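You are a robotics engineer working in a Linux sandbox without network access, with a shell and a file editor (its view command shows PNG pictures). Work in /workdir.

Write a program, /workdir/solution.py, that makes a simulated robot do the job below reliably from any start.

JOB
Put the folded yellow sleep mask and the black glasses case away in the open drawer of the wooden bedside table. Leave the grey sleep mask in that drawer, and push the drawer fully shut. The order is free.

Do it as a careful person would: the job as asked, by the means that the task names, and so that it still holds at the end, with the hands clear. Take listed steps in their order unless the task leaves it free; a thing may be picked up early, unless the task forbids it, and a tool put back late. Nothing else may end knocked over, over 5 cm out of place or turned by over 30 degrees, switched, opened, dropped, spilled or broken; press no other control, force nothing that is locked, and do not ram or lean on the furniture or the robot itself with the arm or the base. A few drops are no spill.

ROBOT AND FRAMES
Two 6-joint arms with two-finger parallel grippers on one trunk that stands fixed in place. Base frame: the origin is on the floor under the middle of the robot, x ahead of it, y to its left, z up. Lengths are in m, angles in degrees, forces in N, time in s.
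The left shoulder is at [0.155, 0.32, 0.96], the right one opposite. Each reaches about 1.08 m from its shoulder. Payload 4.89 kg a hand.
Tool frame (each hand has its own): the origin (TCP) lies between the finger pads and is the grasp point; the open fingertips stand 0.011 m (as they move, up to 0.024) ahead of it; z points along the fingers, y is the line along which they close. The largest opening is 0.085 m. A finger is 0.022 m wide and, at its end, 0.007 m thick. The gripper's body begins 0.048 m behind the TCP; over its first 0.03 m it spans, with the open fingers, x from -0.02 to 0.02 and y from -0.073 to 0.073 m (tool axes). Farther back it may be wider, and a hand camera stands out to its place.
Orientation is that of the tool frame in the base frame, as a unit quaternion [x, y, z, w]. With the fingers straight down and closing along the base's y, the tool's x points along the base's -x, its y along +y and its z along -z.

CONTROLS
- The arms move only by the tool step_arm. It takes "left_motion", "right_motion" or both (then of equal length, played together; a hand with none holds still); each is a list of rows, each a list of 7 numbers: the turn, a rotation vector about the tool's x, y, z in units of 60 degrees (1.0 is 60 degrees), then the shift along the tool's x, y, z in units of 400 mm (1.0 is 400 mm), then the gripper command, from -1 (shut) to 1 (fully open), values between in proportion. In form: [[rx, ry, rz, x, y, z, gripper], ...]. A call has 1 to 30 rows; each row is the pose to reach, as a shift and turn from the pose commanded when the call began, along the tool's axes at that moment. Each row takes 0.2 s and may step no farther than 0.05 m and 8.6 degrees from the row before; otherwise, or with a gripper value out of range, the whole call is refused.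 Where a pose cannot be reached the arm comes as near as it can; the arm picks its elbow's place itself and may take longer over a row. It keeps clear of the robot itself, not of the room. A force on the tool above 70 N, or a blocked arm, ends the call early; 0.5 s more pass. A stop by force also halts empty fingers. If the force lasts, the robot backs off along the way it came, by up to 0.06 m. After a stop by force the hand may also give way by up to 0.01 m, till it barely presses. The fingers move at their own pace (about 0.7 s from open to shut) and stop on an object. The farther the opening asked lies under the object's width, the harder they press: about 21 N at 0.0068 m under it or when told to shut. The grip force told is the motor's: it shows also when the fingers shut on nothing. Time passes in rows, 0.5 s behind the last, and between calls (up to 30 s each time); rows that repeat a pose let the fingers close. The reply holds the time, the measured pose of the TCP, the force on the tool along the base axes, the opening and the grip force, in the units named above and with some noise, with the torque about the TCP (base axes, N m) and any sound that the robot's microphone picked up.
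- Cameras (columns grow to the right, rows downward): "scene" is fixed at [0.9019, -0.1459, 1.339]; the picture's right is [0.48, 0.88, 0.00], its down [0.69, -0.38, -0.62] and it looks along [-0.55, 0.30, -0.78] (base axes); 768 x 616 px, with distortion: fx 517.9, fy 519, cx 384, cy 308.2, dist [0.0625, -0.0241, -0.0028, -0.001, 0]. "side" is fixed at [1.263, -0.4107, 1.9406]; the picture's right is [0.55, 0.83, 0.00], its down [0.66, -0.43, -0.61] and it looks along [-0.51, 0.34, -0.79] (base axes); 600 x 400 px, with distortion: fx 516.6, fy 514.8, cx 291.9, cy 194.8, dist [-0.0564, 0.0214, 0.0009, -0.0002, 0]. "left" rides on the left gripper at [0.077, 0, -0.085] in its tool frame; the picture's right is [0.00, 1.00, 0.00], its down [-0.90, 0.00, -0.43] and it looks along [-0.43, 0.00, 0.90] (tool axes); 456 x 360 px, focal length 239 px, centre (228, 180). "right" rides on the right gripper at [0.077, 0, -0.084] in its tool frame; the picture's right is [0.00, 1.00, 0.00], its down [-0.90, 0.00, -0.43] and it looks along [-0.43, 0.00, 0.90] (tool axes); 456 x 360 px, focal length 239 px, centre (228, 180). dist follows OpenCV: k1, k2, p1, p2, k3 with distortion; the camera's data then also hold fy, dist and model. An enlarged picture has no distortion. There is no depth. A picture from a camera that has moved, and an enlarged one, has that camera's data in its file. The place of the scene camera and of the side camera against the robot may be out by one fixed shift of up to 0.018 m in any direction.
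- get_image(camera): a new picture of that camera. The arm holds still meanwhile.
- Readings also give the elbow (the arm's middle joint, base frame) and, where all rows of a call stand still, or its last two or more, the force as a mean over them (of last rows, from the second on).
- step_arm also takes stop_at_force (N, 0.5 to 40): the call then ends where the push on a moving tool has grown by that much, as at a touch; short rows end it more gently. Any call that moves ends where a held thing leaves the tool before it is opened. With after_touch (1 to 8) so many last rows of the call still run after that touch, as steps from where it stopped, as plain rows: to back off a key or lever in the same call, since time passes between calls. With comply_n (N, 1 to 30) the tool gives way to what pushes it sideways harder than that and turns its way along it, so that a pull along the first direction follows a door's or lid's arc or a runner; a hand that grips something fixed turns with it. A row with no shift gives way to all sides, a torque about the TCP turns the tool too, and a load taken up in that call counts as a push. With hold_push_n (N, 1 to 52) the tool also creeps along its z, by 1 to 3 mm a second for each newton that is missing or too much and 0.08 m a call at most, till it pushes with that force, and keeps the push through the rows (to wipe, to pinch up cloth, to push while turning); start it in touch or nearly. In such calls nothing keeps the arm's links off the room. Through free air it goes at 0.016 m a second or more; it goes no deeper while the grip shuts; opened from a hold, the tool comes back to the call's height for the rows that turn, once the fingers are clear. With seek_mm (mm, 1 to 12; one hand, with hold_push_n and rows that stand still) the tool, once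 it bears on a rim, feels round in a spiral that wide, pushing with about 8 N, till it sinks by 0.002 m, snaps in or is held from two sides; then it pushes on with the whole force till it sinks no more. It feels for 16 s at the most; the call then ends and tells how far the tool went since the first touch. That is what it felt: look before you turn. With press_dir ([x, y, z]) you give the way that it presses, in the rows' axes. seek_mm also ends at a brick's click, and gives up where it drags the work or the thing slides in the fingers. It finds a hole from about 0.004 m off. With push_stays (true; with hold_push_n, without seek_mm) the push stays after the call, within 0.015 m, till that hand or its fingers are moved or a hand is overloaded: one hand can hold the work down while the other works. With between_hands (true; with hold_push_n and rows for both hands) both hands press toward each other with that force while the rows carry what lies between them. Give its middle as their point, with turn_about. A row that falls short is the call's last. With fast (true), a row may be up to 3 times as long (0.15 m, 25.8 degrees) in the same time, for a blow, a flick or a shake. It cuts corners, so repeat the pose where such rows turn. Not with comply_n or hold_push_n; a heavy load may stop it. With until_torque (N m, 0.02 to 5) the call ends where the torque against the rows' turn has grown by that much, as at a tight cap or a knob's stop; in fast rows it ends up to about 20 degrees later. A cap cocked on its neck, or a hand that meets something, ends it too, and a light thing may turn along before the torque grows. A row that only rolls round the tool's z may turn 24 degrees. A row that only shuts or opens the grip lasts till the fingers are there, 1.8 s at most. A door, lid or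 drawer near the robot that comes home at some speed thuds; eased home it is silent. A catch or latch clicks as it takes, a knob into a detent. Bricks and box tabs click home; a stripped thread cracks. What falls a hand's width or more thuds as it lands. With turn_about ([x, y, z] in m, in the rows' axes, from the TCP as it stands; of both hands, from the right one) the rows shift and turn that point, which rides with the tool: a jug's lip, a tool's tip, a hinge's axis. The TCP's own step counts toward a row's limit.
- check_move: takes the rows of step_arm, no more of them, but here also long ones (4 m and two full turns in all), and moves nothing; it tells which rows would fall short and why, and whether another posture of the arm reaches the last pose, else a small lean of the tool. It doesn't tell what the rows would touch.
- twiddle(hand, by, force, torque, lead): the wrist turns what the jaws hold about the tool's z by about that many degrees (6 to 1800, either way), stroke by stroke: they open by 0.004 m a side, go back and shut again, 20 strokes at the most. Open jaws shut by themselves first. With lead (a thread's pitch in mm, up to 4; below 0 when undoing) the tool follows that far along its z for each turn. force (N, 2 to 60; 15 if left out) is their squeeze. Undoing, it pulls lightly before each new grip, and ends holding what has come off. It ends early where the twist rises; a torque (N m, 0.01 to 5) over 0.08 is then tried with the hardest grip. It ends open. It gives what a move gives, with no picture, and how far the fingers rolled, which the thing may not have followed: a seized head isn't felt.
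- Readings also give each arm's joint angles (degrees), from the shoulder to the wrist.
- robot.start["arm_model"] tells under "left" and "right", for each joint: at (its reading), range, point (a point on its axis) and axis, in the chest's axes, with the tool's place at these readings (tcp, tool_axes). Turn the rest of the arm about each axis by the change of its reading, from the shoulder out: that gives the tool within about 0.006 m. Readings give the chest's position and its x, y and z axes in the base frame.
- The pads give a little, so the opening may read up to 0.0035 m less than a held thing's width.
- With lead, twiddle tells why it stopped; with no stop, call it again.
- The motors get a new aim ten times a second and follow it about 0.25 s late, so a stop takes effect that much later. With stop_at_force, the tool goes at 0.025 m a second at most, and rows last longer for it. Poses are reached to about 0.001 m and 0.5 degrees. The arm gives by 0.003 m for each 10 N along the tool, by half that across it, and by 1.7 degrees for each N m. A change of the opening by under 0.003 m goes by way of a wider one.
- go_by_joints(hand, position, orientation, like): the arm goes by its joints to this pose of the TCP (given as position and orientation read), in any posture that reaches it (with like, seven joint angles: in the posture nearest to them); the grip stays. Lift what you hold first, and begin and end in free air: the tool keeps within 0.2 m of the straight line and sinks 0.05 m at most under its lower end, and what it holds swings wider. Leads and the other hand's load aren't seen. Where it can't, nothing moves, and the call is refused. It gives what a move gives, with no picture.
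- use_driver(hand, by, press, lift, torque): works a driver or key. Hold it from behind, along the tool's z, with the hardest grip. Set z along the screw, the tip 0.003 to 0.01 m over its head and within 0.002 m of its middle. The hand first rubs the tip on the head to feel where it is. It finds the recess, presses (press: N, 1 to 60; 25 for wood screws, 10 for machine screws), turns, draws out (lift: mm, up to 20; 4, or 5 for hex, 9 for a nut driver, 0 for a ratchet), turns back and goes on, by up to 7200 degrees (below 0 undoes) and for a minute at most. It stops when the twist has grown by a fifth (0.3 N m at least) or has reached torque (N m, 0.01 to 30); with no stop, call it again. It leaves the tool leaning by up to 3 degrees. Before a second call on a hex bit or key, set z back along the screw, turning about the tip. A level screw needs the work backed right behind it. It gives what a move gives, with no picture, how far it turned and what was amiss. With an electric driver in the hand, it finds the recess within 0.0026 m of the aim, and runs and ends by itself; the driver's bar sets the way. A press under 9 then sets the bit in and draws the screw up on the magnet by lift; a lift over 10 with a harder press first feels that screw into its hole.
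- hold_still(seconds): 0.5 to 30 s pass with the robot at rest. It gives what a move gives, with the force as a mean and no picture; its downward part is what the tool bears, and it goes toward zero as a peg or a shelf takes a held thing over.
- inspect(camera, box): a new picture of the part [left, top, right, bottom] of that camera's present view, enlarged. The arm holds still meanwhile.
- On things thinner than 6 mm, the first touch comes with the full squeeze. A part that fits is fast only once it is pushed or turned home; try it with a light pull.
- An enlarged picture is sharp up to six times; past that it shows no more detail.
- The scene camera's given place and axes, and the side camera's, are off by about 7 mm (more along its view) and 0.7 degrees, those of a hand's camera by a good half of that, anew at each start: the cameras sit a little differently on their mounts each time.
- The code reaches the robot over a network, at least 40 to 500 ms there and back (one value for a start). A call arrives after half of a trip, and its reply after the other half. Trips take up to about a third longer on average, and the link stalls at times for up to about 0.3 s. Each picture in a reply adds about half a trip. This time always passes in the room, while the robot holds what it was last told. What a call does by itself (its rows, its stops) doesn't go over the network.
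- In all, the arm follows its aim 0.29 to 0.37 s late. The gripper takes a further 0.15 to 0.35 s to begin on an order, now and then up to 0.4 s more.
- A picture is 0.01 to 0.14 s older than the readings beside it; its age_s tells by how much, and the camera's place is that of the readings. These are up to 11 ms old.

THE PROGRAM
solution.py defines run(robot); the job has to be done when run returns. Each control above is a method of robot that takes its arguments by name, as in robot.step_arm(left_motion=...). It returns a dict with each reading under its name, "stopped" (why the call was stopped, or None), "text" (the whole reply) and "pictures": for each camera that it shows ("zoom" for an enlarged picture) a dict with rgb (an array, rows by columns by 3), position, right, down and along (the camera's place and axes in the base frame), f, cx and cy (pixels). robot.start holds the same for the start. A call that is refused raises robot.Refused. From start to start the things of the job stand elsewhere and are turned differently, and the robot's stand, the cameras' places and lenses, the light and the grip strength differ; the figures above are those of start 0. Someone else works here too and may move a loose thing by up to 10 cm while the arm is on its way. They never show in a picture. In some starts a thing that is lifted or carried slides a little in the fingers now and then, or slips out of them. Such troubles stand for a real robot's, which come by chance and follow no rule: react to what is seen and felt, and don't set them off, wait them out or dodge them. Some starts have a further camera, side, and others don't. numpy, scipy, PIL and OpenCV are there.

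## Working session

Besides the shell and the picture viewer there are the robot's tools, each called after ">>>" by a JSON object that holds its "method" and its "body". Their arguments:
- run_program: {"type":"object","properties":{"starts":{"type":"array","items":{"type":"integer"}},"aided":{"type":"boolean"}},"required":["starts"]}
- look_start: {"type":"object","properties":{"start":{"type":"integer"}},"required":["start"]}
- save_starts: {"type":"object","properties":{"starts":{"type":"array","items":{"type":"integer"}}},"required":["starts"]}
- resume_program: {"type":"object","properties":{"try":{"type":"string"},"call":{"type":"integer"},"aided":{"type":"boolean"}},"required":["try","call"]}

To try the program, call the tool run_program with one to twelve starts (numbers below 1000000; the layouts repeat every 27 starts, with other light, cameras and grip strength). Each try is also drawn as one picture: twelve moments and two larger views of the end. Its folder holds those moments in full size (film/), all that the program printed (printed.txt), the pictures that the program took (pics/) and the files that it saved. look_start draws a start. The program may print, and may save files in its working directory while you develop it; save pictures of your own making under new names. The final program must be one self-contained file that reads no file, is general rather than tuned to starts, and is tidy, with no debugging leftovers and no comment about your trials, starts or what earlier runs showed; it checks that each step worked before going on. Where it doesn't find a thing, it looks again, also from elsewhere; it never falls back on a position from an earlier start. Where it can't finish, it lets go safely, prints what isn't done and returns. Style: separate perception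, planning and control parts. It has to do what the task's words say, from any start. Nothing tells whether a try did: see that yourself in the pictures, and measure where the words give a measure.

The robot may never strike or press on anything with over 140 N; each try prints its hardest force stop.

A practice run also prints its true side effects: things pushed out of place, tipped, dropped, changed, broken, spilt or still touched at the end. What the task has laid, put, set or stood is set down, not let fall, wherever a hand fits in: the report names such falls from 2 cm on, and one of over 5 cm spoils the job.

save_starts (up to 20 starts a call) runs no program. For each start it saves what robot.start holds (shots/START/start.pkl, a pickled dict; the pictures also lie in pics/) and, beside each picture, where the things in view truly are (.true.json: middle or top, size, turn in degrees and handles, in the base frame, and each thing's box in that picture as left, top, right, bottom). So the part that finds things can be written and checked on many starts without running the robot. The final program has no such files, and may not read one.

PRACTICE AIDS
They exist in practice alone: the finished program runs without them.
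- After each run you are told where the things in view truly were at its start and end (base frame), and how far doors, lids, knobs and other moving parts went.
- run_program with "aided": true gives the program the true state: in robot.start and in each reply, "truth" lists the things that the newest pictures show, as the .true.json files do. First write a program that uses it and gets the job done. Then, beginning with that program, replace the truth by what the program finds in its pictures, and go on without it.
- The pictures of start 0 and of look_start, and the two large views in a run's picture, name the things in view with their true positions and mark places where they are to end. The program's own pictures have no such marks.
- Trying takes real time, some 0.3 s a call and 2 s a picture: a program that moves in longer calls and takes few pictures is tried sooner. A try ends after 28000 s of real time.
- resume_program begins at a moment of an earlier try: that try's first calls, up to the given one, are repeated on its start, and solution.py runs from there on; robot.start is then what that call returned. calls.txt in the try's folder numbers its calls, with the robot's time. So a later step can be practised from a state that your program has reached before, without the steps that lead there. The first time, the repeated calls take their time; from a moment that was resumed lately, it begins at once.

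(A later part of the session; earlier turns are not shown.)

View /workdir/dev/m1.png

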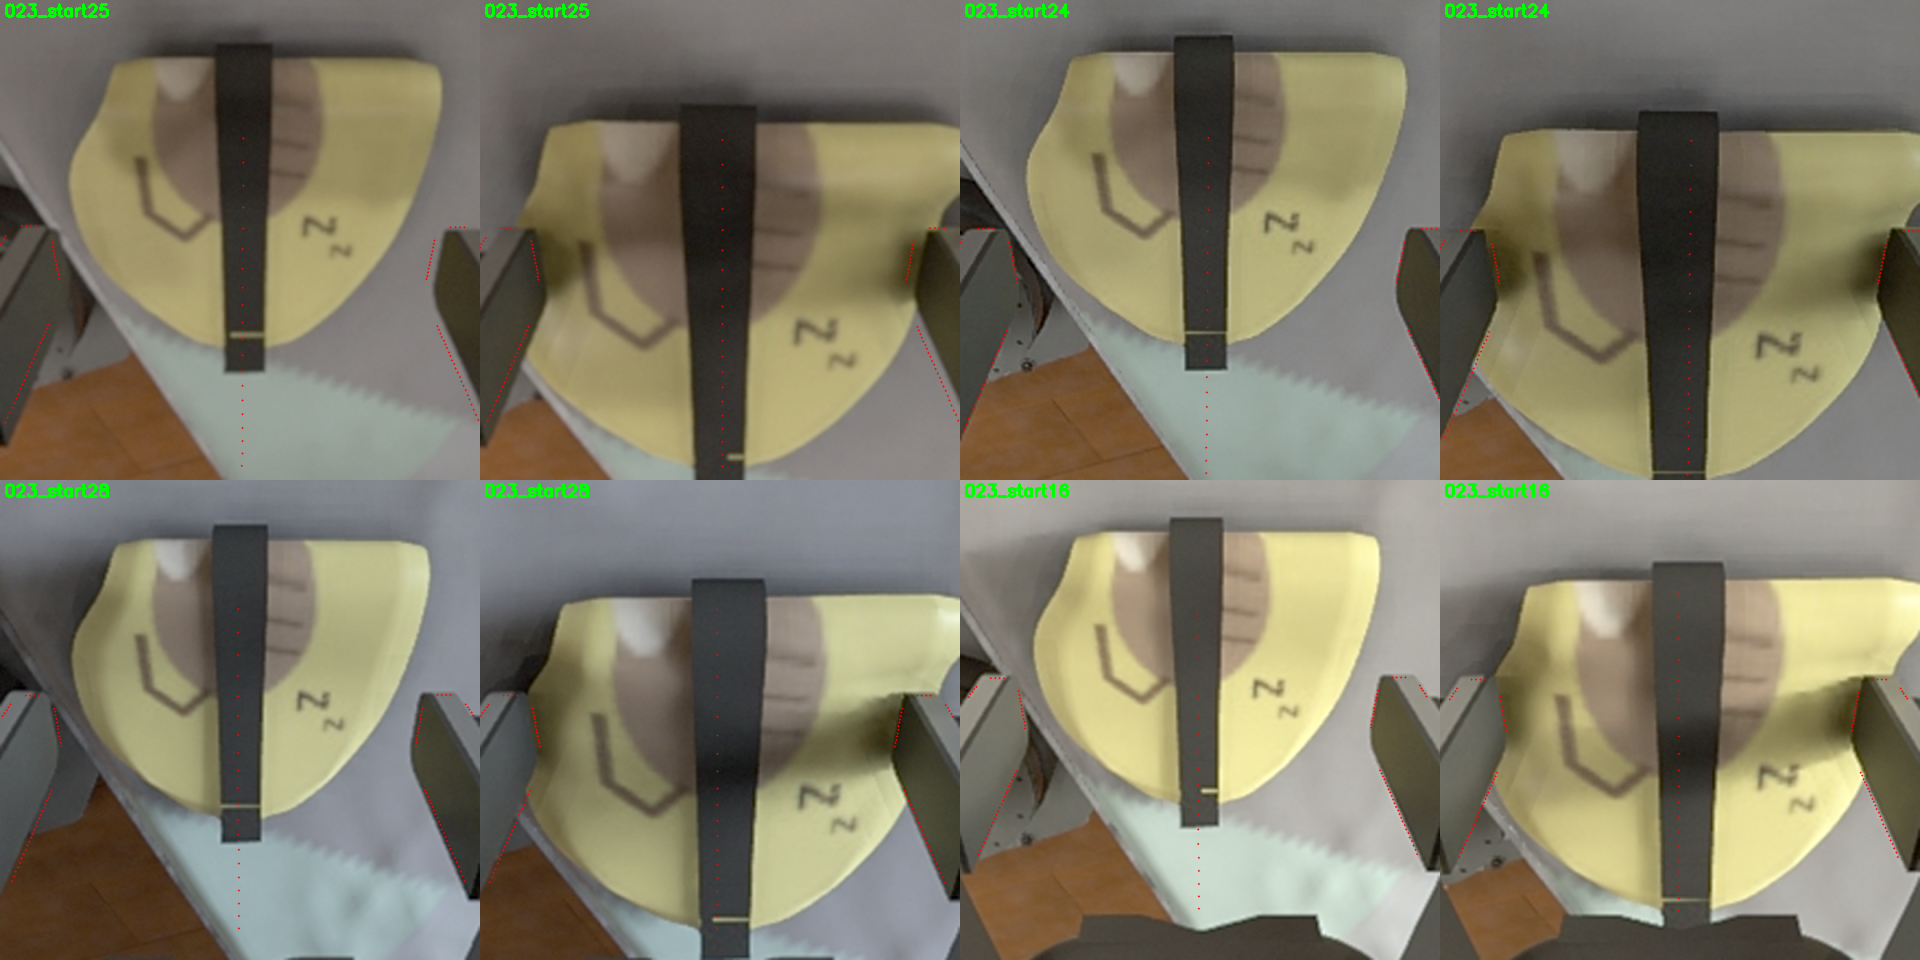

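```bash
cd /workdir; wc -l parts/*.py; cat parts/3_control.py
```

```text
  198 parts/0_models.py
  473 parts/1_perception.py
  269 parts/2_planning.py
  417 parts/3_control.py
 1357 total

# ======================================================================================
# Control
# ======================================================================================

class Setback(Exception):
    """A step did not work; it is worth another try."""


class Arm:
    """One arm with its gripper."""

    def __init__(self, robot, hand):
        self.robot, self.hand = robot, hand
        self._read(robot.start)
        self.aim = FULL_OPEN            # the opening that is asked for
        self.load = None                # what it holds
        self.taken_at = None            # the pose in which it took that
        self.correction = np.zeros(6)   # of its camera's seat

    def _read(self, reply):
        position = np.array(reply[f"{self.hand}_position"])
        axes = Rotation.from_quat(reply[f"{self.hand}_orientation"]).as_matrix()
        self.pose = np.r_[position, tool_angles(axes)]
        self.opening = np.clip(reply[f"{self.hand}_grip_width"], 0, FULL_OPEN)
        self.state = HandState(position, axes, self.pose, self.opening)

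    def _step(self, motions, openings, **options):
        """Play rows; returns why they were stopped, if they were."""
        grips = np.broadcast_to(2 * np.array(openings) / FULL_OPEN - 1, len(motions))
        options[f"{self.hand}_motion"] = np.c_[motions, grips].tolist()
        try:
            reply = self.robot.step_arm(**options)
        except self.robot.Refused as refusal:
            raise Setback(f"a move of the {self.hand} arm was refused: {refusal}") from refusal
        self._read(reply)
        if self.load and (self.opening < 0.003 or "left the tool" in (reply["stopped"] or "")):
            name, self.load = self.load.thing.name, None
            raise Setback(f"the {name} slipped out of the fingers")
        return reply["stopped"]

    def move(self, goals, step=0.04, stop_at=None):
        """Go through the poses in straight lines; returns whether a touch ended the move."""
        path = interpolate(self.hand, self.pose, goals, step)
        path = np.vstack([path, path[-1], path[-1]])
        position, axes = self.state.position, self.state.axes
        options = {"stop_at_force": stop_at} if stop_at else {}
        for part in np.array_split(path, (len(path) - 1) // 22 + 1):
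            turns = tool_axes(part[:, 3:])
            rows = np.c_[Rotation.from_matrix(axes.T @ turns).as_rotvec(degrees=True) / 60,
                         (part[:, :3] - position) @ axes / 0.4]
            stopped = self._step(rows, self.aim, **options)
            if stopped and stop_at:
                return True
            if stopped:
                raise Setback(f"the {self.hand} arm was stopped: {stopped}")
            position, axes = part[-1, :3], turns[-1]
        miss = self.pose - path[-1]
        if np.linalg.norm(miss[:3]) > 0.008 or abs(wrap(miss[3:])).max() > 4:
            raise Setback(f"the {self.hand} arm fell short of its aim")
        return False

    def set_opening(self, opening, step=FULL_OPEN):
        """Open or shut the fingers, by about `step` in each row."""
        rows = max(1, int(abs(opening - self.opening) / step))
        openings = np.r_[np.linspace(self.opening, opening, rows + 1)[1:], [opening] * 3]
        self.aim = opening
        self._step(np.zeros((len(openings), 6)), openings)

    def open_fully(self):
        """The fingers ignore very small orders, so from nearly open they first draw in a little."""
        if self.aim == FULL_OPEN and self.opening > FULL_OPEN - 0.001:
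            return
        if self.opening > FULL_OPEN - 0.004:
            self.set_opening(FULL_OPEN - 0.01)
        self.set_opening(FULL_OPEN)

    def pinch(self):
        """Shut the fingers while their tips slide lightly over cloth.

        The call is cut short whenever a tip loses touch for a moment; it then goes on from there.
        """
        self.aim = 0
        for _ in range(10):
            openings = np.r_[[self.opening] * 3, np.arange(self.opening - 0.0042, 0, -0.0042), [0] * 4]
            if not self._step(np.zeros((len(openings), 6)), openings, hold_push_n=4):
                return


class Job:
    """Carries out the steps and checks each of them."""

    PATIENCE = 12       # how many setbacks it takes to give up

    def __init__(self, robot):
        self.robot = robot
        self.arms = {hand: Arm(robot, hand) for hand in HANDS}
        self.working = None         # the arm for which the other has made way
        self.table = None
        self.contents = {}          # name: (thing, spot) of what was last seen in the drawer
        self.drawer_seen_by = None  # the arm whose look into the drawer still holds
        self.shut = False

    @property
    def planner(self):
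        poses = {hand: arm.pose for hand, arm in self.arms.items()}
        return Planner(self.table, poses, self.contents)

    # ---- Looking -----------------------------------------------------------------------

    def view(self, camera):
        picture = self.robot.get_image(camera=camera)["pictures"][camera]
        correction = self.arms[camera].correction if camera in HANDS else np.zeros(6)
        states = {hand: arm.state for hand, arm in self.arms.items()}
        return View(camera, picture, states, correction)

    def all_views(self):
        return [self.view(camera) for camera in self.robot.start["pictures"]]

    def survey(self):
        """Find the table; if it is not plain to see, draw the hands up and back for a new look."""
        table, score = find_table(self.all_views())
        if score > 0.6:
            self.table = table
            return
        for hand, arm in self.arms.items():
            inward = ARM_BASE[hand][:2] - arm.pose[:2]
            inward *= max(0, 1 - 0.4 / np.linalg.norm(inward)) / 2
            arm.move([at_height(arm.pose + [*inward, 0, 0, 0, 0], min(arm.pose[2] + 0.1, 0.9))])
        raise Setback("the bedside table was not found")

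    def look_from(self, arm, eye, sights):
        pose = self.planner.lookout(arm.hand, np.array(eye), np.array(sights))
        if pose is None:
            return None
        self.travel(arm, pose)
        arm.open_fully()
        return self.view(arm.hand)

    def look_into_drawer(self, arm):
        """Measure the table and note what lies in the drawer."""
        self.take_turn(arm)
        rim = [(u, side * v, z) for side in (1, -1) for u, v, z in (
            (self.table.front - PANEL_THICK, PANEL_HALF, PANEL_Z), (0, POST_V, TOP_Z))]
        for behind, v, z in ((0.18, 0, 0.78), (0.2, -0.04, 0.85), (0.2, 0.04, 0.85), (0.15, 0, 0.9)):
            view = self.look_from(arm, (min(self.table.front + behind, 0), v, z), rim)
            fit = view and measure_table(view, self.table)
            if fit:
                break
        else:
            raise Setback("the drawer could not be measured")
        self.table, arm.correction = fit
        view.camera = Camera(view.picture, arm.correction)
        self.contents = drawer_contents(view, self.table)
        self.drawer_seen_by = arm

    def search(self, thing):
        """Where the thing lies, or None if it turns out to be in the drawer."""
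        def best_in(views):
            # From afar, the dark gap beside the bed can pass for the case.
            matches = [(*find_thing(thing, view, self.table, area), view)
                       for view, area in product(views, (TABLE_TOP, BED))
                       if view.hand or thing is not CASE or area is not BED]
            sure = [(score + 0.3 * bool(view.hand), spot) for score, spot, view in matches
                    if score > SURE]
            return max(sure)[1] if sure else None

        spot = best_in(self.all_views())
        if spot:
            return spot
        for arm in sorted(self.arms.values(), key=lambda arm: arm is not self.working):
            self.look_into_drawer(arm)
            if thing.name in self.contents:
                return None
            for u, v in ((0.18, 0), (-0.3, -0.42), (0.0, -0.45), (-0.55, -0.5)):
                view = self.look_from(arm, (u, v, 0.85), [(u + side, v, BED_Z) for side in (-0.15, 0.15)])
                spot = view and best_in([view])
                if spot:
                    return spot
        raise Setback(f"the {thing.name} was not found")

    def look_again(self, arm, thing, spot):
        """The thing's spot as this hand's camera sees it now."""
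        view = self.view(arm.hand)
        score, seen = find_thing(thing, view, self.table, around(spot, 0.12))
        if score < SURE - 0.1:
            raise Setback(f"the {thing.name} is not where it was")
        if thing is not CASE:
            return seen._replace(yaw=spot.yaw + wrap(seen.yaw - spot.yaw))
        if seen.z != BED_Z:
            seen = measure_case(view, self.table, seen)
        seen = seen._replace(yaw=spot.yaw + wrap(seen.yaw - spot.yaw, 180))
        return seen._replace(aside=0.005 * loop_side(view, self.table, seen) or spot.aside)

    # ---- Moving ------------------------------------------------------------------------

    def travel(self, arm, goal):
        lowest, step = (CARRY_Z, 0.025) if arm.load else (TRAVEL_Z, 0.04)
        waypoints = self.planner.route(arm.hand, goal, lowest)
        if waypoints is None:
            raise Setback(f"there is no free way for the {arm.hand} arm")
        arm.move(waypoints, step)

    def take_turn(self, arm):
        """Have the other arm make way for this one."""
        if arm is self.working:
            return
        other = self.arms[HANDS[1 - HANDS.index(arm.hand)]]
        rest = self.planner.rest(other.hand)
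        if rest is None:
            raise Setback(f"the {other.hand} arm cannot make way")
        self.travel(other, rest)
        self.working = arm

    def rise(self, arm):
        if arm.pose[2] < TOP_Z and arm.move([at_height(arm.pose, TOP_Z + 0.02)], 0.005, stop_at=12):
            raise Setback(f"the {arm.hand} hand caught on something while rising")
        arm.move([at_height(arm.pose, max(arm.pose[2], TRAVEL_Z))], 0.03)

    # ---- Putting things away -----------------------------------------------------------

    def line_up(self, arm, thing, spot):
        """Bring the open hand down around the thing, following it if it is moved meanwhile."""
        gaps = []
        for _ in range(12):
            if not gaps:
                grasp = self.planner.grasp(thing, spot, [arm.hand])
                if grasp is None:
                    raise Setback(f"the {thing.name} is out of the {arm.hand} hand's reach")
                grip, gaps = grasp[1], [0.09, 0.04, 0]
            pose = self.planner.grasp_pose(thing, spot, grip)
            gap, seated = gaps.pop(0), True
            if gap > 0.05:
                self.travel(arm, drawn_back(pose, gap))
            elif gap:
                arm.move([drawn_back(pose, gap)], 0.02)
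            elif thing is CASE:
                arm.move([drawn_back(pose, 0.04)])
                seated = not arm.move([pose], 0.003, stop_at=4)
            else:
                arm.move([drawn_back(pose, 0.04), drawn_back(pose, 0.016)], 0.01)
                seated = arm.move([drawn_back(pose, -0.014)], 0.002, stop_at=3)
                seated = seated and arm.pose[2] < pose[2] + 0.01
            before, spot = spot, self.look_again(arm, thing, spot)
            allowed = 0.03 if gap > 0.05 else 0.008
            if (not seated or np.hypot(spot.u - before.u, spot.v - before.v) > allowed
                    or abs(spot.yaw - before.yaw) > 12):
                arm.move([drawn_back(arm.pose, 0.09 - gap)], 0.02)
                gaps = []
            elif not gaps:
                return grip
        raise Setback(f"the hand could not be lined up with the {thing.name}")

    def take_hold(self, arm, thing, grip):
        if thing is CASE:
            arm.set_opening(0.05, 0.005)
            arm.set_opening(0)
            held = -0.012 < arm.opening - CASE_WIDTH < 0.012
        else:
            arm.pinch()
            held = 0.003 < arm.opening < 0.03
        if not held:
            raise Setback(f"the fingers did not get a proper hold of the {thing.name}")
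        arm.load, arm.taken_at = as_load(thing, grip.flip), arm.pose

    def bring_nearer(self, arm):
        """Shift a thing that could only be reached at a slant to where the hand can be upright."""
        goal = self.planner.nearer_pose(arm.hand, arm.pose)
        arm.move([raised(arm.pose, 0.01), raised(goal, 0.01)], 0.01)
        arm.move([goal], 0.002, stop_at=3)
        arm.load = None
        arm.set_opening(FULL_OPEN, 0.005)
        arm.move([drawn_back(arm.pose, 0.09)], 0.01)

    def lower(self, arm, pose):
        """Ease the load down; returns whether it came to rest at about the pose's height."""
        if arm.move([raised(pose, 0.012)], 0.005, stop_at=4):
            return arm.pose[2] < pose[2] + 0.022
        arm.move([raised(pose, -0.004)], 0.0015, stop_at=3)
        return True

    def let_go(self, arm):
        """Open the fingers around the load and lift the hand straight up."""
        release, arm.load = HANDLING[arm.load.thing.name].release, None
        arm.set_opening(release, 0.008)
        self.rise(arm)

    def put_in(self, arm):
        """Carry the load over the drawer, set it down inside and let go."""
        self.drawer_seen_by = None
        arm.move([at_height(arm.pose, max(CARRY_Z, arm.pose[2] + 0.035))], 0.01)
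        self.view(arm.hand)
        place = self.planner.best_place(arm.hand, arm.load)
        if place is None:
            raise Setback(f"the drawer has no room for the {arm.load.thing.name}")
        _, pose = place
        self.travel(arm, at_height(pose, CARRY_Z))
        self.view(arm.hand)
        if not self.lower(arm, pose):
            raise Setback(f"the {arm.load.thing.name} met something on its way into the drawer")
        self.view(arm.hand)
        self.let_go(arm)

    def stow(self, thing):
        spot = self.search(thing)
        if spot is None:
            return
        grasp = self.planner.grasp(thing, spot, HANDS)
        if grasp is None:
            raise Setback(f"the {thing.name} is out of reach")
        arm = self.arms[grasp[0]]
        if self.drawer_seen_by is not arm:
            self.look_into_drawer(arm)
        grip = self.line_up(arm, thing, spot)
        self.take_hold(arm, thing, grip)
        if thing is CASE and grip != Grip(grip.flip):
            self.bring_nearer(arm)
            return
        self.put_in(arm)
        self.look_into_drawer(arm)
        if thing.name not in self.contents:
            raise Setback(f"the {thing.name} is not seen in the drawer")

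    # ---- Working the drawer ------------------------------------------------------------

    def reach_for_front(self, way, end):
        """Bring shut fingers down beside the drawer's front; returns the arm and their v."""
        plan = self.planner.stroke(way, end)
        if plan is None:
            raise Setback("no hand can reach the drawer's front")
        arm, v = self.arms[plan[0]], plan[1]
        if self.drawer_seen_by is not arm:
            self.look_into_drawer(arm)
        start = self.planner.front_pose(way, v, self.table.slide, 0.02)
        arm.set_opening(0)
        self.travel(arm, raised(start, 0.05))
        self.drawer_seen_by = None
        if arm.move([start], 0.005, stop_at=5):
            raise Setback("the fingers met something at the drawer's front")
        return arm, v

    def open_wider(self):
        arm, v = self.reach_for_front(PULL, WIDE_OPEN)
        arm.move([self.planner.front_pose(PULL, v, WIDE_OPEN)], 0.003, stop_at=12)
        self.back_off(arm, PULL)
        self.table = self.table.with_slide(WIDE_OPEN)
        self.look_into_drawer(arm)
        if self.table.slide < WIDE_OPEN - 0.01:
            raise Setback("the drawer did not come out")

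    def shut_drawer(self):
        arm, v = self.reach_for_front(PUSH, 0)
        planner = self.planner
        path = [planner.front_pose(PUSH, v, s) for s in np.linspace(self.table.slide, 0.015, 8)]
        blocked = (arm.move(path, 0.005, stop_at=20)
                   or arm.move([planner.front_pose(PUSH, v, -0.012)], 0.001, stop_at=10))
        short_by = (planner.front_pose(PUSH, v, 0) - arm.pose)[:3] @ turn(self.table.yaw)[:, 0]
        self.back_off(arm, PUSH)
        self.shut = blocked and short_by < 0.006
        if not self.shut:
            raise Setback("the drawer did not go fully shut")

    def back_off(self, arm, way):
        away = arm.pose - way * np.r_[0.03 * turn(self.table.yaw)[:, 0], 0, 0, 0]
        arm.move([away, at_height(away, TRAVEL_Z)], 0.02)

    # ---- The job as a whole ------------------------------------------------------------

    def missing(self):
        return [thing for thing in (CASE, YELLOW_MASK) if thing.name not in self.contents]

    def next_step(self):
        if self.table is None:
            self.survey()
        elif self.working and not self.drawer_seen_by:
            self.look_into_drawer(self.working)
        elif not self.missing():
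            self.shut_drawer()
        elif self.table.slide < WIDE_OPEN - 0.01:
            self.open_wider()
        else:
            self.stow(self.missing()[0])

    def recover(self):
        """Put any load back where it was taken and bring the hand, open, to a free height."""
        arm = self.working
        if arm is None:
            return
        if arm.load:
            self.rise(arm)
            self.travel(arm, raised(arm.taken_at, 0.05))
            self.lower(arm, arm.taken_at)
            self.let_go(arm)
        if arm.pose[2] > TOP_Z:
            arm.set_opening(FULL_OPEN, 0.01)
        self.rise(arm)

    def carry_out(self):
        setbacks, recovered = 0, True
        while not self.shut and setbacks < self.PATIENCE:
            try:
                if not recovered:
                    self.recover()
                    recovered = True
                self.next_step()
            except Setback as setback:
                print(f"Setback: {setback}.")
                setbacks, recovered = setbacks + 1, False


def run(robot):
    job = Job(robot)
    job.carry_out()
    for thing in job.missing():
        print(f"Not done: the {thing.name} is not in the drawer.")
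    if not job.shut:
        print("Not done: the drawer is not shut.")
```

```bash
cd /workdir; cat parts/2_planning.py; cat dev/e_pinch.py dev/ep.sh dev/exp.sh dev/build.sh dev/hooks.py
```

```text
# ======================================================================================
# Planning
# ======================================================================================

TRAVEL_Z = 0.58         # an empty hand passes over everything at this height
CARRY_Z = 0.545         # a held thing just clears the table's posts at this one
WIDE_OPEN = 0.262       # with the drawer this far out, all three things fit side by side
PUSH, PULL = 1, -1
CAMERA_SEAT = np.array([0.077, 0, -0.085])                                  # in the tool frame
CAMERA_AXES = np.array([[0, 1, 0], [-0.9, 0, -0.43], [-0.43, 0, 0.9]]).T
CLEAR_VIEW = np.array([[-0.93, -0.73], [0.93, 0.15]])       # tangents of what the fingers leave free
DIRECTIONS = np.array([turn(angle)[:2, 0] for angle in range(0, 360, 10)])

# Height of the TCP over the support when a thing is taken and when it is set down, and the opening
# at which it is let go.
Handling = namedtuple("Handling", "take set_down release")
HANDLING = {CASE.name: Handling(0.0265, 0.0265, 0.080),
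            YELLOW_MASK.name: Handling(0.0165, 0.032, 0.070)}

# How the hand takes a thing: turned by `flip` against it, tilted, and shifted `along` its length.
Grip = namedtuple("Grip", "flip cant lean along", defaults=[0, 0, 0])
# A thing in the hand: its outline about the TCP (x toward the camera side) and the height of the
# TCP over the support when it is set down.
Load = namedtuple("Load", "thing outline height")
Places = namedtuple("Places", "poses merits extents")


def raised(pose, by):
    return pose + [0, 0, by, 0, 0, 0]


def drawn_back(pose, by):
    """The pose moved back along the fingers."""
    return pose - by * np.r_[tool_axes(pose[3:])[:, 2], 0, 0, 0]


def at_height(pose, z):
    return raised(pose, z - pose[2])


def laid_out(outline, u, v, yaw):
    return outline @ turn(yaw)[:2, :2].T + [u, v]


def as_load(thing, flip):
    return Load(thing, laid_out(thing.footprint, 0, 0, flip), HANDLING[thing.name].set_down)


def extent(points):
    """How far the points reach in each of the DIRECTIONS."""
    return (points @ DIRECTIONS.T).max(-2)


def gap_between(extent_a, extent_b):
    return (-extent_a - np.roll(extent_b, len(DIRECTIONS) // 2, -1)).max(-1)


def spacing_merit(gap):
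    """Things should lie flat, well clear of walls and of each other."""
    return np.interp(gap, [-0.1, 0.01, 0.02, 0.035], [-0.5, -0.013, -0.003, 0])


def distance_to_boxes(points, boxes):
    beyond = np.maximum(boxes[:, :3] - points[..., None, :], points[..., None, :] - boxes[:, 3:])
    return (np.linalg.norm(np.maximum(beyond, 0), axis=-1) + np.minimum(beyond.max(-1), 0)).min(-1)


def interpolate(hand, start, goals, step):
    """Poses along straight lines, turning the way that keeps the last joint within its range."""
    path = [start]
    for goal in goals:
        ends = arm_posture(hand, [path[-1], goal])
        swing = np.diff(ends.heading - ends.roll)[0]
        change = goal - path[-1]
        change[3] = swing + wrap(change[3] - swing)
        count = int(max(np.linalg.norm(change[:3]) / step, np.linalg.norm(change[3:]) / 7)) + 1
        path += list(path[-1] + np.outer(np.arange(1, count + 1) / count, change))
    return np.array(path[1:])


class Planner:
    """Chooses poses and paths, given the table, the hands' poses and what the drawer holds."""

    def __init__(self, table, poses, contents):
        self.table, self.poses, self.contents = table, poses, contents

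    def leeway(self, hand, poses, mind_other_arm=True):
        """For each pose, the least of its margins to the arm's limits and to the surroundings."""
        arm = arm_posture(hand, poses)
        in_room, links = self.table.from_base(arm.centres), slice(-len(HAND_SPHERES))
        margins = [arm.slack,
                   (distance_to_boxes(in_room, TALL_ROOM) - arm.radii - 0.005).min(1),
                   (distance_to_boxes(in_room, LOW_ROOM) - arm.radii - 0.005)[:, links].min(1),
                   (distance_to_boxes(arm.centres, TRUNK) - arm.radii - 0.02).min(1)]
        if mind_other_arm:
            other = HANDS[1 - HANDS.index(hand)]
            margins.append(self._apart(arm, arm_posture(other, self.poses[other])) - 0.04)
        return np.min(margins, axis=0)

    @staticmethod
    def _apart(postures, other):
        """Distance from each of the postures to the single posture of the other arm."""
        between = np.linalg.norm(postures.centres[:, :, None] - other.centres[0], axis=-1)
        return (between - postures.radii[:, None] - other.radii).min((1, 2))

    def effort(self, hand, poses):
        """A rough measure of the way from the hand's pose to each of the poses."""
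        poses = np.atleast_2d(poses)
        roll = arm_posture(hand, poses).roll - arm_posture(hand, self.poses[hand]).roll
        return np.linalg.norm(poses[:, :3] - self.poses[hand][:3], axis=1) + abs(roll) / 300

    def route(self, hand, goal, lowest):
        """Waypoints to the goal that cross over at `lowest` or higher; None if there is no way."""
        start = self.poses[hand]
        if np.hypot(*(goal - start)[:2]) < 0.015 and abs(wrap(goal - start)[3:]).max() < 12:
            return [goal]
        first, last = (at_height(pose, max(pose[2], lowest)) for pose in (start, goal))
        detours = [[], [np.r_[first[:3], last[3:]]], [np.r_[last[:3], first[3:]]]]
        middle = (first + last)[:2] / 2 - ARM_BASE[hand][:2]
        for radius, z in product((0.55, 0.45, 0.65), (max(first[2], last[2]), 0.85)):
            hub = np.r_[ARM_BASE[hand][:2] + radius * middle / np.linalg.norm(middle), z]
            detours.append([np.r_[hub, first[3], 0, 0], np.r_[hub, last[3], 0, 0]])
        needed = min(self.leeway(hand, [start, goal]).min() - 0.003, 0)
        for detour in detours:
            waypoints = [first, *detour, last, goal]
            if self.leeway(hand, interpolate(hand, start, waypoints, 0.03)).min() >= needed:
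                return waypoints
        return None

    def _cheapest(self, hand, poses, costs):
        """Of the poses that the hand can get to with room to spare, the one that costs least."""
        leeway = self.leeway(hand, poses)
        costs = costs + 0.3 * self.effort(hand, poses) - 10 * np.minimum(leeway, 0.04)
        costs[leeway <= 0] = np.inf
        return next((poses[i] for i in np.argsort(costs)[:40]
                     if leeway[i] > 0 and self.route(hand, poses[i], TRAVEL_Z)), None)

    def lookout(self, hand, eye, sights):
        """A pose that puts the camera at `eye`, with the sights in view as far as can be."""
        angles = np.array(list(product(range(0, 360, 15), (-8, 0, 8), range(-32, 1, 8))))
        axes = tool_axes(angles)
        local = (sights - eye) @ axes @ CAMERA_AXES
        tangents = local[..., :2] / local[..., 2:]
        margin = np.minimum(tangents - CLEAR_VIEW[0], CLEAR_VIEW[1] - tangents).min((1, 2))
        poses = self.table.pose(*(eye - axes @ CAMERA_SEAT).T, *angles.T)
        return self._cheapest(hand, poses, 0.005 * abs(angles[:, 1]) - 2 * np.minimum(margin, 0.05))

    def rest(self, hand):
        """A pose in which this arm is out of the other's way; None if it has no way to one."""
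        other = HANDS[1 - HANDS.index(hand)]
        work = [self.table.pose(u, v, z, 0)[:3] for u, v, z in (
            *product((-0.25, 0.05, 0.3), (-0.2, 0.2), (0.4, 0.7)), (-0.35, -0.45, 0.55))]
        busy = arm_posture(other, np.c_[work, np.zeros((len(work), 3))])
        poses = np.array([[*(ARM_BASE[hand] + radius * turn(heading)[:, 0])[:2], 0.88,
                           heading + 180, 0, 0]
                          for heading, radius in product(range(-80, 81, 10), (0.38, 0.48))])
        apart = [self._apart(busy, arm_posture(hand, pose)).min() for pose in poses]
        return self._cheapest(hand, poses, -10 * np.minimum(apart, 0.15))

    def places(self, load, count):
        """A choice of ways to lower the load straight into the drawer, mostly of the roomier ones."""
        table, z = self.table, DRAWER_Z + load.height
        u, v = (grid.ravel() for grid in np.meshgrid(np.arange(table.front + 0.03, -0.03, 0.004),
                                                     np.arange(-0.13, 0.131, 0.005)))
        shift = np.c_[u, v] @ DIRECTIONS.T
        others = [extent(laid_out(thing.footprint, spot.u, spot.v, spot.yaw))
                  for thing, spot in self.contents.values()]
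        found = []
        for yaw in range(0, 360, 6):
            hand = hand_points(HANDLING[load.thing.name].release) @ tool_axes([yaw, 0, 0]).T
            thing = laid_out(load.outline, 0, 0, yaw)
            fingers, sunk, under_top = (np.vstack([thing, hand[hand[:, 2] < level - z, :2]])
                                        for level in (z, PANEL_Z + 0.005, TOP_Z + 0.005))
            room = np.min([u + sunk[:, 0].min() - table.front, -u - under_top[:, 0].max(),
                           SIDE_INNER + v + sunk[:, 1].min(), SIDE_INNER - v - sunk[:, 1].max()], 0)
            reach = shift + extent(fingers)
            gaps = np.array([room] + [gap_between(reach, other) for other in others])
            fits = gaps.min(0) > 0.003
            found.append((table.pose(u[fits], v[fits], z, yaw),
                          (spacing_merit(gaps).sum(0) + spacing_merit(room))[fits], reach[fits]))
        poses, merits, extents = map(np.concatenate, zip(*found))
        ranks = np.unique((np.linspace(0, 1, count, endpoint=False) ** 3 * len(poses)).astype(int))
        chosen = np.argsort(-merits)[ranks[:len(poses)]]
        return Places(poses[chosen], merits[chosen], extents[chosen])

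    def best_place(self, hand, load):
        """(merit, pose) for setting the load down in the drawer; None if it can't be done."""
        poses, merits, extents = self.places(load, 2000)
        if not len(poses):
            return None
        if load.thing is CASE and YELLOW_MASK.name not in self.contents:
            later = Places(*map(np.concatenate, zip(*(
                self.places(as_load(YELLOW_MASK, flip), 400) for flip in (0, 180)))))
            merits = merits + [(later.merits + spacing_merit(gap_between(one, later.extents))
                                ).max(initial=-1) for one in extents]
        leeway = np.minimum(self.leeway(hand, poses, False),
                            self.leeway(hand, raised(poses, CARRY_Z - poses[0, 2]), False))
        merits = np.where(leeway > 0.005, merits + 0.2 * np.minimum(leeway, 0.03), -np.inf)
        best = merits.argmax()
        return (merits[best], poses[best]) if np.isfinite(merits[best]) else None

    def grasp_pose(self, thing, spot, grip):
        height = HANDLING[thing.name].take
        if thing is CASE:
            hand = hand_points(CASE_WIDTH) @ tool_axes([0, grip.cant, grip.lean]).T
            height = max(height, 0.002 - hand[:, 2].min())
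        tcp = spot[:3] + turn(spot.yaw) @ [grip.along, spot.aside, height]
        return self.table.pose(*tcp, spot.yaw + grip.flip, grip.cant, grip.lean)

    def _grasp_leeway(self, hand, pose):
        return self.leeway(hand, [pose, drawn_back(pose, 0.09)], False).min()

    def grasp(self, thing, spot, hands):
        """(hand, grip) for taking the thing, upright if that can be; None if it is out of reach."""
        options = []
        for hand, flip in product(hands, (0, 180)):
            pose = self.grasp_pose(thing, spot, Grip(flip))
            leeway = self._grasp_leeway(hand, pose)
            place = leeway > 0.003 and self.best_place(hand, as_load(thing, flip))
            if place:
                worth = place[0] + 0.3 * min(leeway, 0.05) - 0.003 * self.effort(hand, pose)[0]
                options.append((worth, hand, Grip(flip)))
        return max(options)[1:] if options else self._tilted_grasp(thing, spot, hands)

    def _tilted_grasp(self, thing, spot, hands):
        tilts = [(0, lean, 0) for lean in (-24, -16, -8, 8, 16)]
        if thing is CASE:
            tilts = list(product((-20, -10, 0, 10, 20), (-30, -15, 0, 15), (-0.04, 0, 0.04)))
        options = []
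        for hand, flip, tilt in product(hands, (0, 180), tilts):
            grip = Grip(flip, *tilt)
            leeway = self._grasp_leeway(hand, self.grasp_pose(thing, spot, grip))
            awkwardness = abs(grip.cant) / 20 + abs(grip.lean) / 100 + abs(grip.along) * 10
            if leeway > 0 and any(tilt):
                options.append((100 * min(leeway, 0.012) - awkwardness, hand, grip))
        return max(options)[1:] if options else None

    def nearer_pose(self, hand, pose):
        """Where on the table's top to leave what is held at `pose`, to take it again upright."""
        u, v = np.array(list(product((0.09, 0.13), np.arange(-0.12, 0.121, 0.04)))).T
        poses = self.table.pose(u, v, pose[2], pose[3] - self.table.yaw)
        worth = (np.minimum(self.leeway(hand, poses, False), 0.04)
                 - 0.02 * np.linalg.norm((poses - pose)[:, :2], axis=1))
        return np.r_[poses[worth.argmax(), :3], pose[3:]]

    def front_pose(self, way, v, slide, short_by=0.0):
        """Shut fingers against the drawer's front, outside to PUSH and inside to PULL.

        The hand leans away from the robot's trunk at first and from the table's top at the end.
        """
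        lean = np.interp(slide, [0, 0.18, WIDE_OPEN], [30, 0, -15])
        lead = (0.011 * np.cos(np.radians(lean))
                + max(0, way * fingertip(0) * np.sin(np.radians(lean))))
        face = PANEL_U - slide + (PANEL_THICK if way == PULL else 0)
        return self.table.pose(face - way * (lead + short_by), v, PANEL_Z - 0.003, 180, 0, lean)

    def stroke(self, way, end):
        """(hand, v) for moving the drawer until it stands out by `end`; None if no hand can."""
        options = []
        for hand, v in product(HANDS, (-0.12, -0.06, 0.06, 0.12)):
            start = self.front_pose(way, v, self.table.slide, 0.02)
            poses = [at_height(start, TRAVEL_Z), start]
            poses += [self.front_pose(way, v, s) for s in np.linspace(self.table.slide, end, 8)]
            leeway = self.leeway(hand, poses, False).min()
            if leeway > 0:
                worth = min(leeway, 0.02) - 0.02 * abs(v) - 0.02 * self.effort(hand, start)[0]
                options.append((worth, hand, v))
        return max(options)[1:] if options else None

def _snap(job,arm,name):
    v=job.view(arm.hand); t=[t for t in _S['spy'].truth if 'yellow' in t['name']]
    if t: _b.print(name,'w %.4f'%arm.opening,'z %.4f'%arm.pose[2],'mask in hand',np.round((t[0]['centre']-arm.pose[:3])@arm.state.axes*1e3,1),'top',t[0]['top_z']); return t[0]
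def _pinch(self,final,force):
    self.aim = final
    for _ in range(10):
        openings = np.r_[[self.opening] * 3, np.arange(self.opening - 0.0042, final, -0.0042), [final] * 4]
        if not self._step(np.zeros((len(openings), 6)), openings, hold_push_n=force): return
        _b.print('stop at',self.opening)
def _run(robot):
    job=Job(robot); job.table=T=Table(0.4845,0.337,45,0.26); arm=job.working=job.arms['left']
    for dx,dy,dyaw,final,force in TRIALS:
        arm.open_fully(); t=_snap(job,arm,'before'); c=T.from_base(t['centre'])
        p=c+turn(158)@[-0.018+dx,dy,0]; pose=T.pose(p[0],p[1],BED_Z+0.0165,158+180+dyaw)
        arm.move([raised(pose,0.04),raised(pose,0.016)],0.01); arm.move([raised(pose,-0.014)],0.002,stop_at=3); _snap(job,arm,'seated')
        _pinch(arm,final,force); _snap(job,arm,'pinched'); at=arm.pose
        arm.move([raised(at,0.035)],0.01); _snap(job,arm,'lifted')
        arm.move([at+[0,0.15,0.035,40,0,0],raised(at,0.035)],0.025); _snap(job,arm,'carried')
        arm.move([raised(at,0.012)],0.005); arm.move([at],0.0015,stop_at=3); arm.set_opening(0.07,0.008); arm.move([raised(at,0.06)],0.01); _snap(job,arm,'after')
#!/bin/bash
cd /workdir; (cat ${2:-dev/e_pinch.py}; echo "TRIALS=$1") > dev/e_tmp.py; dev/exp.sh dev/e_tmp.py
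#!/bin/bash
# build with an experiment file appended (overrides _run)
cd /workdir; cat parts/[0-9]_*.py dev/hooks.py "$1" > solution.py; python3 -m py_compile solution.py
#!/bin/bash
cd /workdir; cat parts/[0-9]_*.py > solution.py; [ "$1" = final ] || cat dev/hooks.py >> solution.py; python3 -m py_compile solution.py && wc -l solution.py


# ---- development only: log and record ----
import pickle as _pk, time as _tm
_REC=[]; _S={}; _LOG=[]
import builtins as _b
def print(*a):
    _LOG.append(' '.join(map(str,a)))
    if not _LOG[-1].startswith(' '): _b.print(_S['spy'].n,*a)
class _Spy:
    def __init__(s,r): s._r=r; s.start=r.start; s.Refused=r.Refused; s.truth=r.start.get('truth'); s.n=0
    def __getattr__(s,k):
        f=getattr(s._r,k)
        def g(**kw):
            r=f(**kw); s.n+=1
            if k=='step_arm':
                h='left' if 'left_motion' in kw else 'right'; T=_S['job'].table; p=np.array(r[h+'_position'])
                print('   [%d] %.1f %s n=%d %s T=%s w=%.4f F=%s %s %s'%(s.n,r['time'],h[0],len(kw[h+'_motion']),{a[:4]:b for a,b in kw.items() if 'motion' not in a} or '',np.round(T.from_base(p) if T else p,4).tolist(),r[h+'_grip_width'],r[h+'_contact_force'],(r['stopped'] or '').replace('the force on the tool changed by as much as was asked','touch')[:200 if 'left the' in (r['stopped'] or '') else 50],[l for l in r['text'].split('\n') if 'heard' in l] or ''))
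            if k=='get_image': s.truth=r.get('truth')
            return r
        return g
def _tt(name,T):
    for t in _S['spy'].truth or []:
        if t['name']==name:
            p=T.from_base(t['centre']); return 'TRUE %s yaw %s tilt %s z %s'%(np.round(p,4).tolist(),'yaw' in t and round(wrap(t['yaw']-T.yaw),1),t.get('tilt'),t.get('foot_top_z',t.get('top_z')))
    return ''
_view=Job.view
def _v(self,camera):
    v=_view(self,camera); T=self.table
    _REC.append(dict(cam=camera,picture=v.picture,hands={h:tuple(a.state) for h,a in self.arms.items()},corr=self.arms[camera].correction if camera in HANDS else np.zeros(6),table=T and (T.x,T.y,T.yaw,T.slide),truth=_S['spy'].truth,caller=__import__('sys')._getframe(1).f_code.co_name,n=_S['spy'].n,load=camera in HANDS and self.arms[camera].load and self.arms[camera].load.thing.name))
    if _REC[-1]['load']:
        a=self.arms[camera]; t=[t for t in _S['spy'].truth or [] if t['name']==_REC[-1]['load']]
        print('  in hand',len(_REC)-1,t and (np.round((t[0]['centre']-a.pose[:3])@a.state.axes*1e3,1).tolist(),'yaw' in t[0] and round(wrap(t[0]['yaw']-a.pose[3],180),1),t[0].get('tilt')))
    return v
Job.view=_v
_ft=find_thing
def find_thing(thing,view,table,area,known=()):
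    sc,sp=_ft(thing,view,table,area,known)
    if sc>0.35: print('  find',len(_REC)-1,thing.name,'%.2f'%sc,sp and np.round(sp,4).tolist(),_tt(thing.name,table))
    return sc,sp
_mc=measure_case
def measure_case(*a):
    r=_mc(*a); print('  measure_case',np.round(r,4).tolist()); return r
_ls=loop_side
def loop_side(*a):
    r=_ls(*a); print('  loop',r); return r
_mt=measure_table
def measure_table(view,rough):
    r=_mt(view,rough); tr=[(t['top'],t['yaw']) for t in _S['spy'].truth or [] if t['name']=='bedside drawer' and 'top' in t]
    print('  measure_table',len(_REC)-1,r and (np.round([r[0].x,r[0].y,r[0].yaw,r[0].slide],4).tolist(),np.round(r[1]*1e3,1).tolist(),tr and ('err',np.round((r[0].from_base(tr[0][0])[:2]+[r[0].slide-0.186,0])*1e3,1).tolist())))
    return r
_fT=find_table
def find_table(v):
    r=_fT(v); print('  find_table',round(r[0].x,3),round(r[0].y,3),r[0].yaw,'%.2f'%r[1]); return r
_ji=Job.__init__
def _j(self,robot): _S['job']=self; self.table=None; _ji(self,robot)
Job.__init__=_j
_run=run
def run(robot):
    _S['spy']=_Spy(robot); _REC.clear(); _LOG.clear(); t0=_tm.process_time()
    try: _run(_S['spy'])
    finally:
        _pk.dump(_REC,open('rec.pkl','wb')); open('log.txt','w').write('\n'.join(_LOG)+'\n'); _b.print('sounds',[l.split()[0]+l[l.index('heard')+6:-2] for l in _LOG if 'heard' in l]); print('cpu %.0f s'%(_tm.process_time()-t0))
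```

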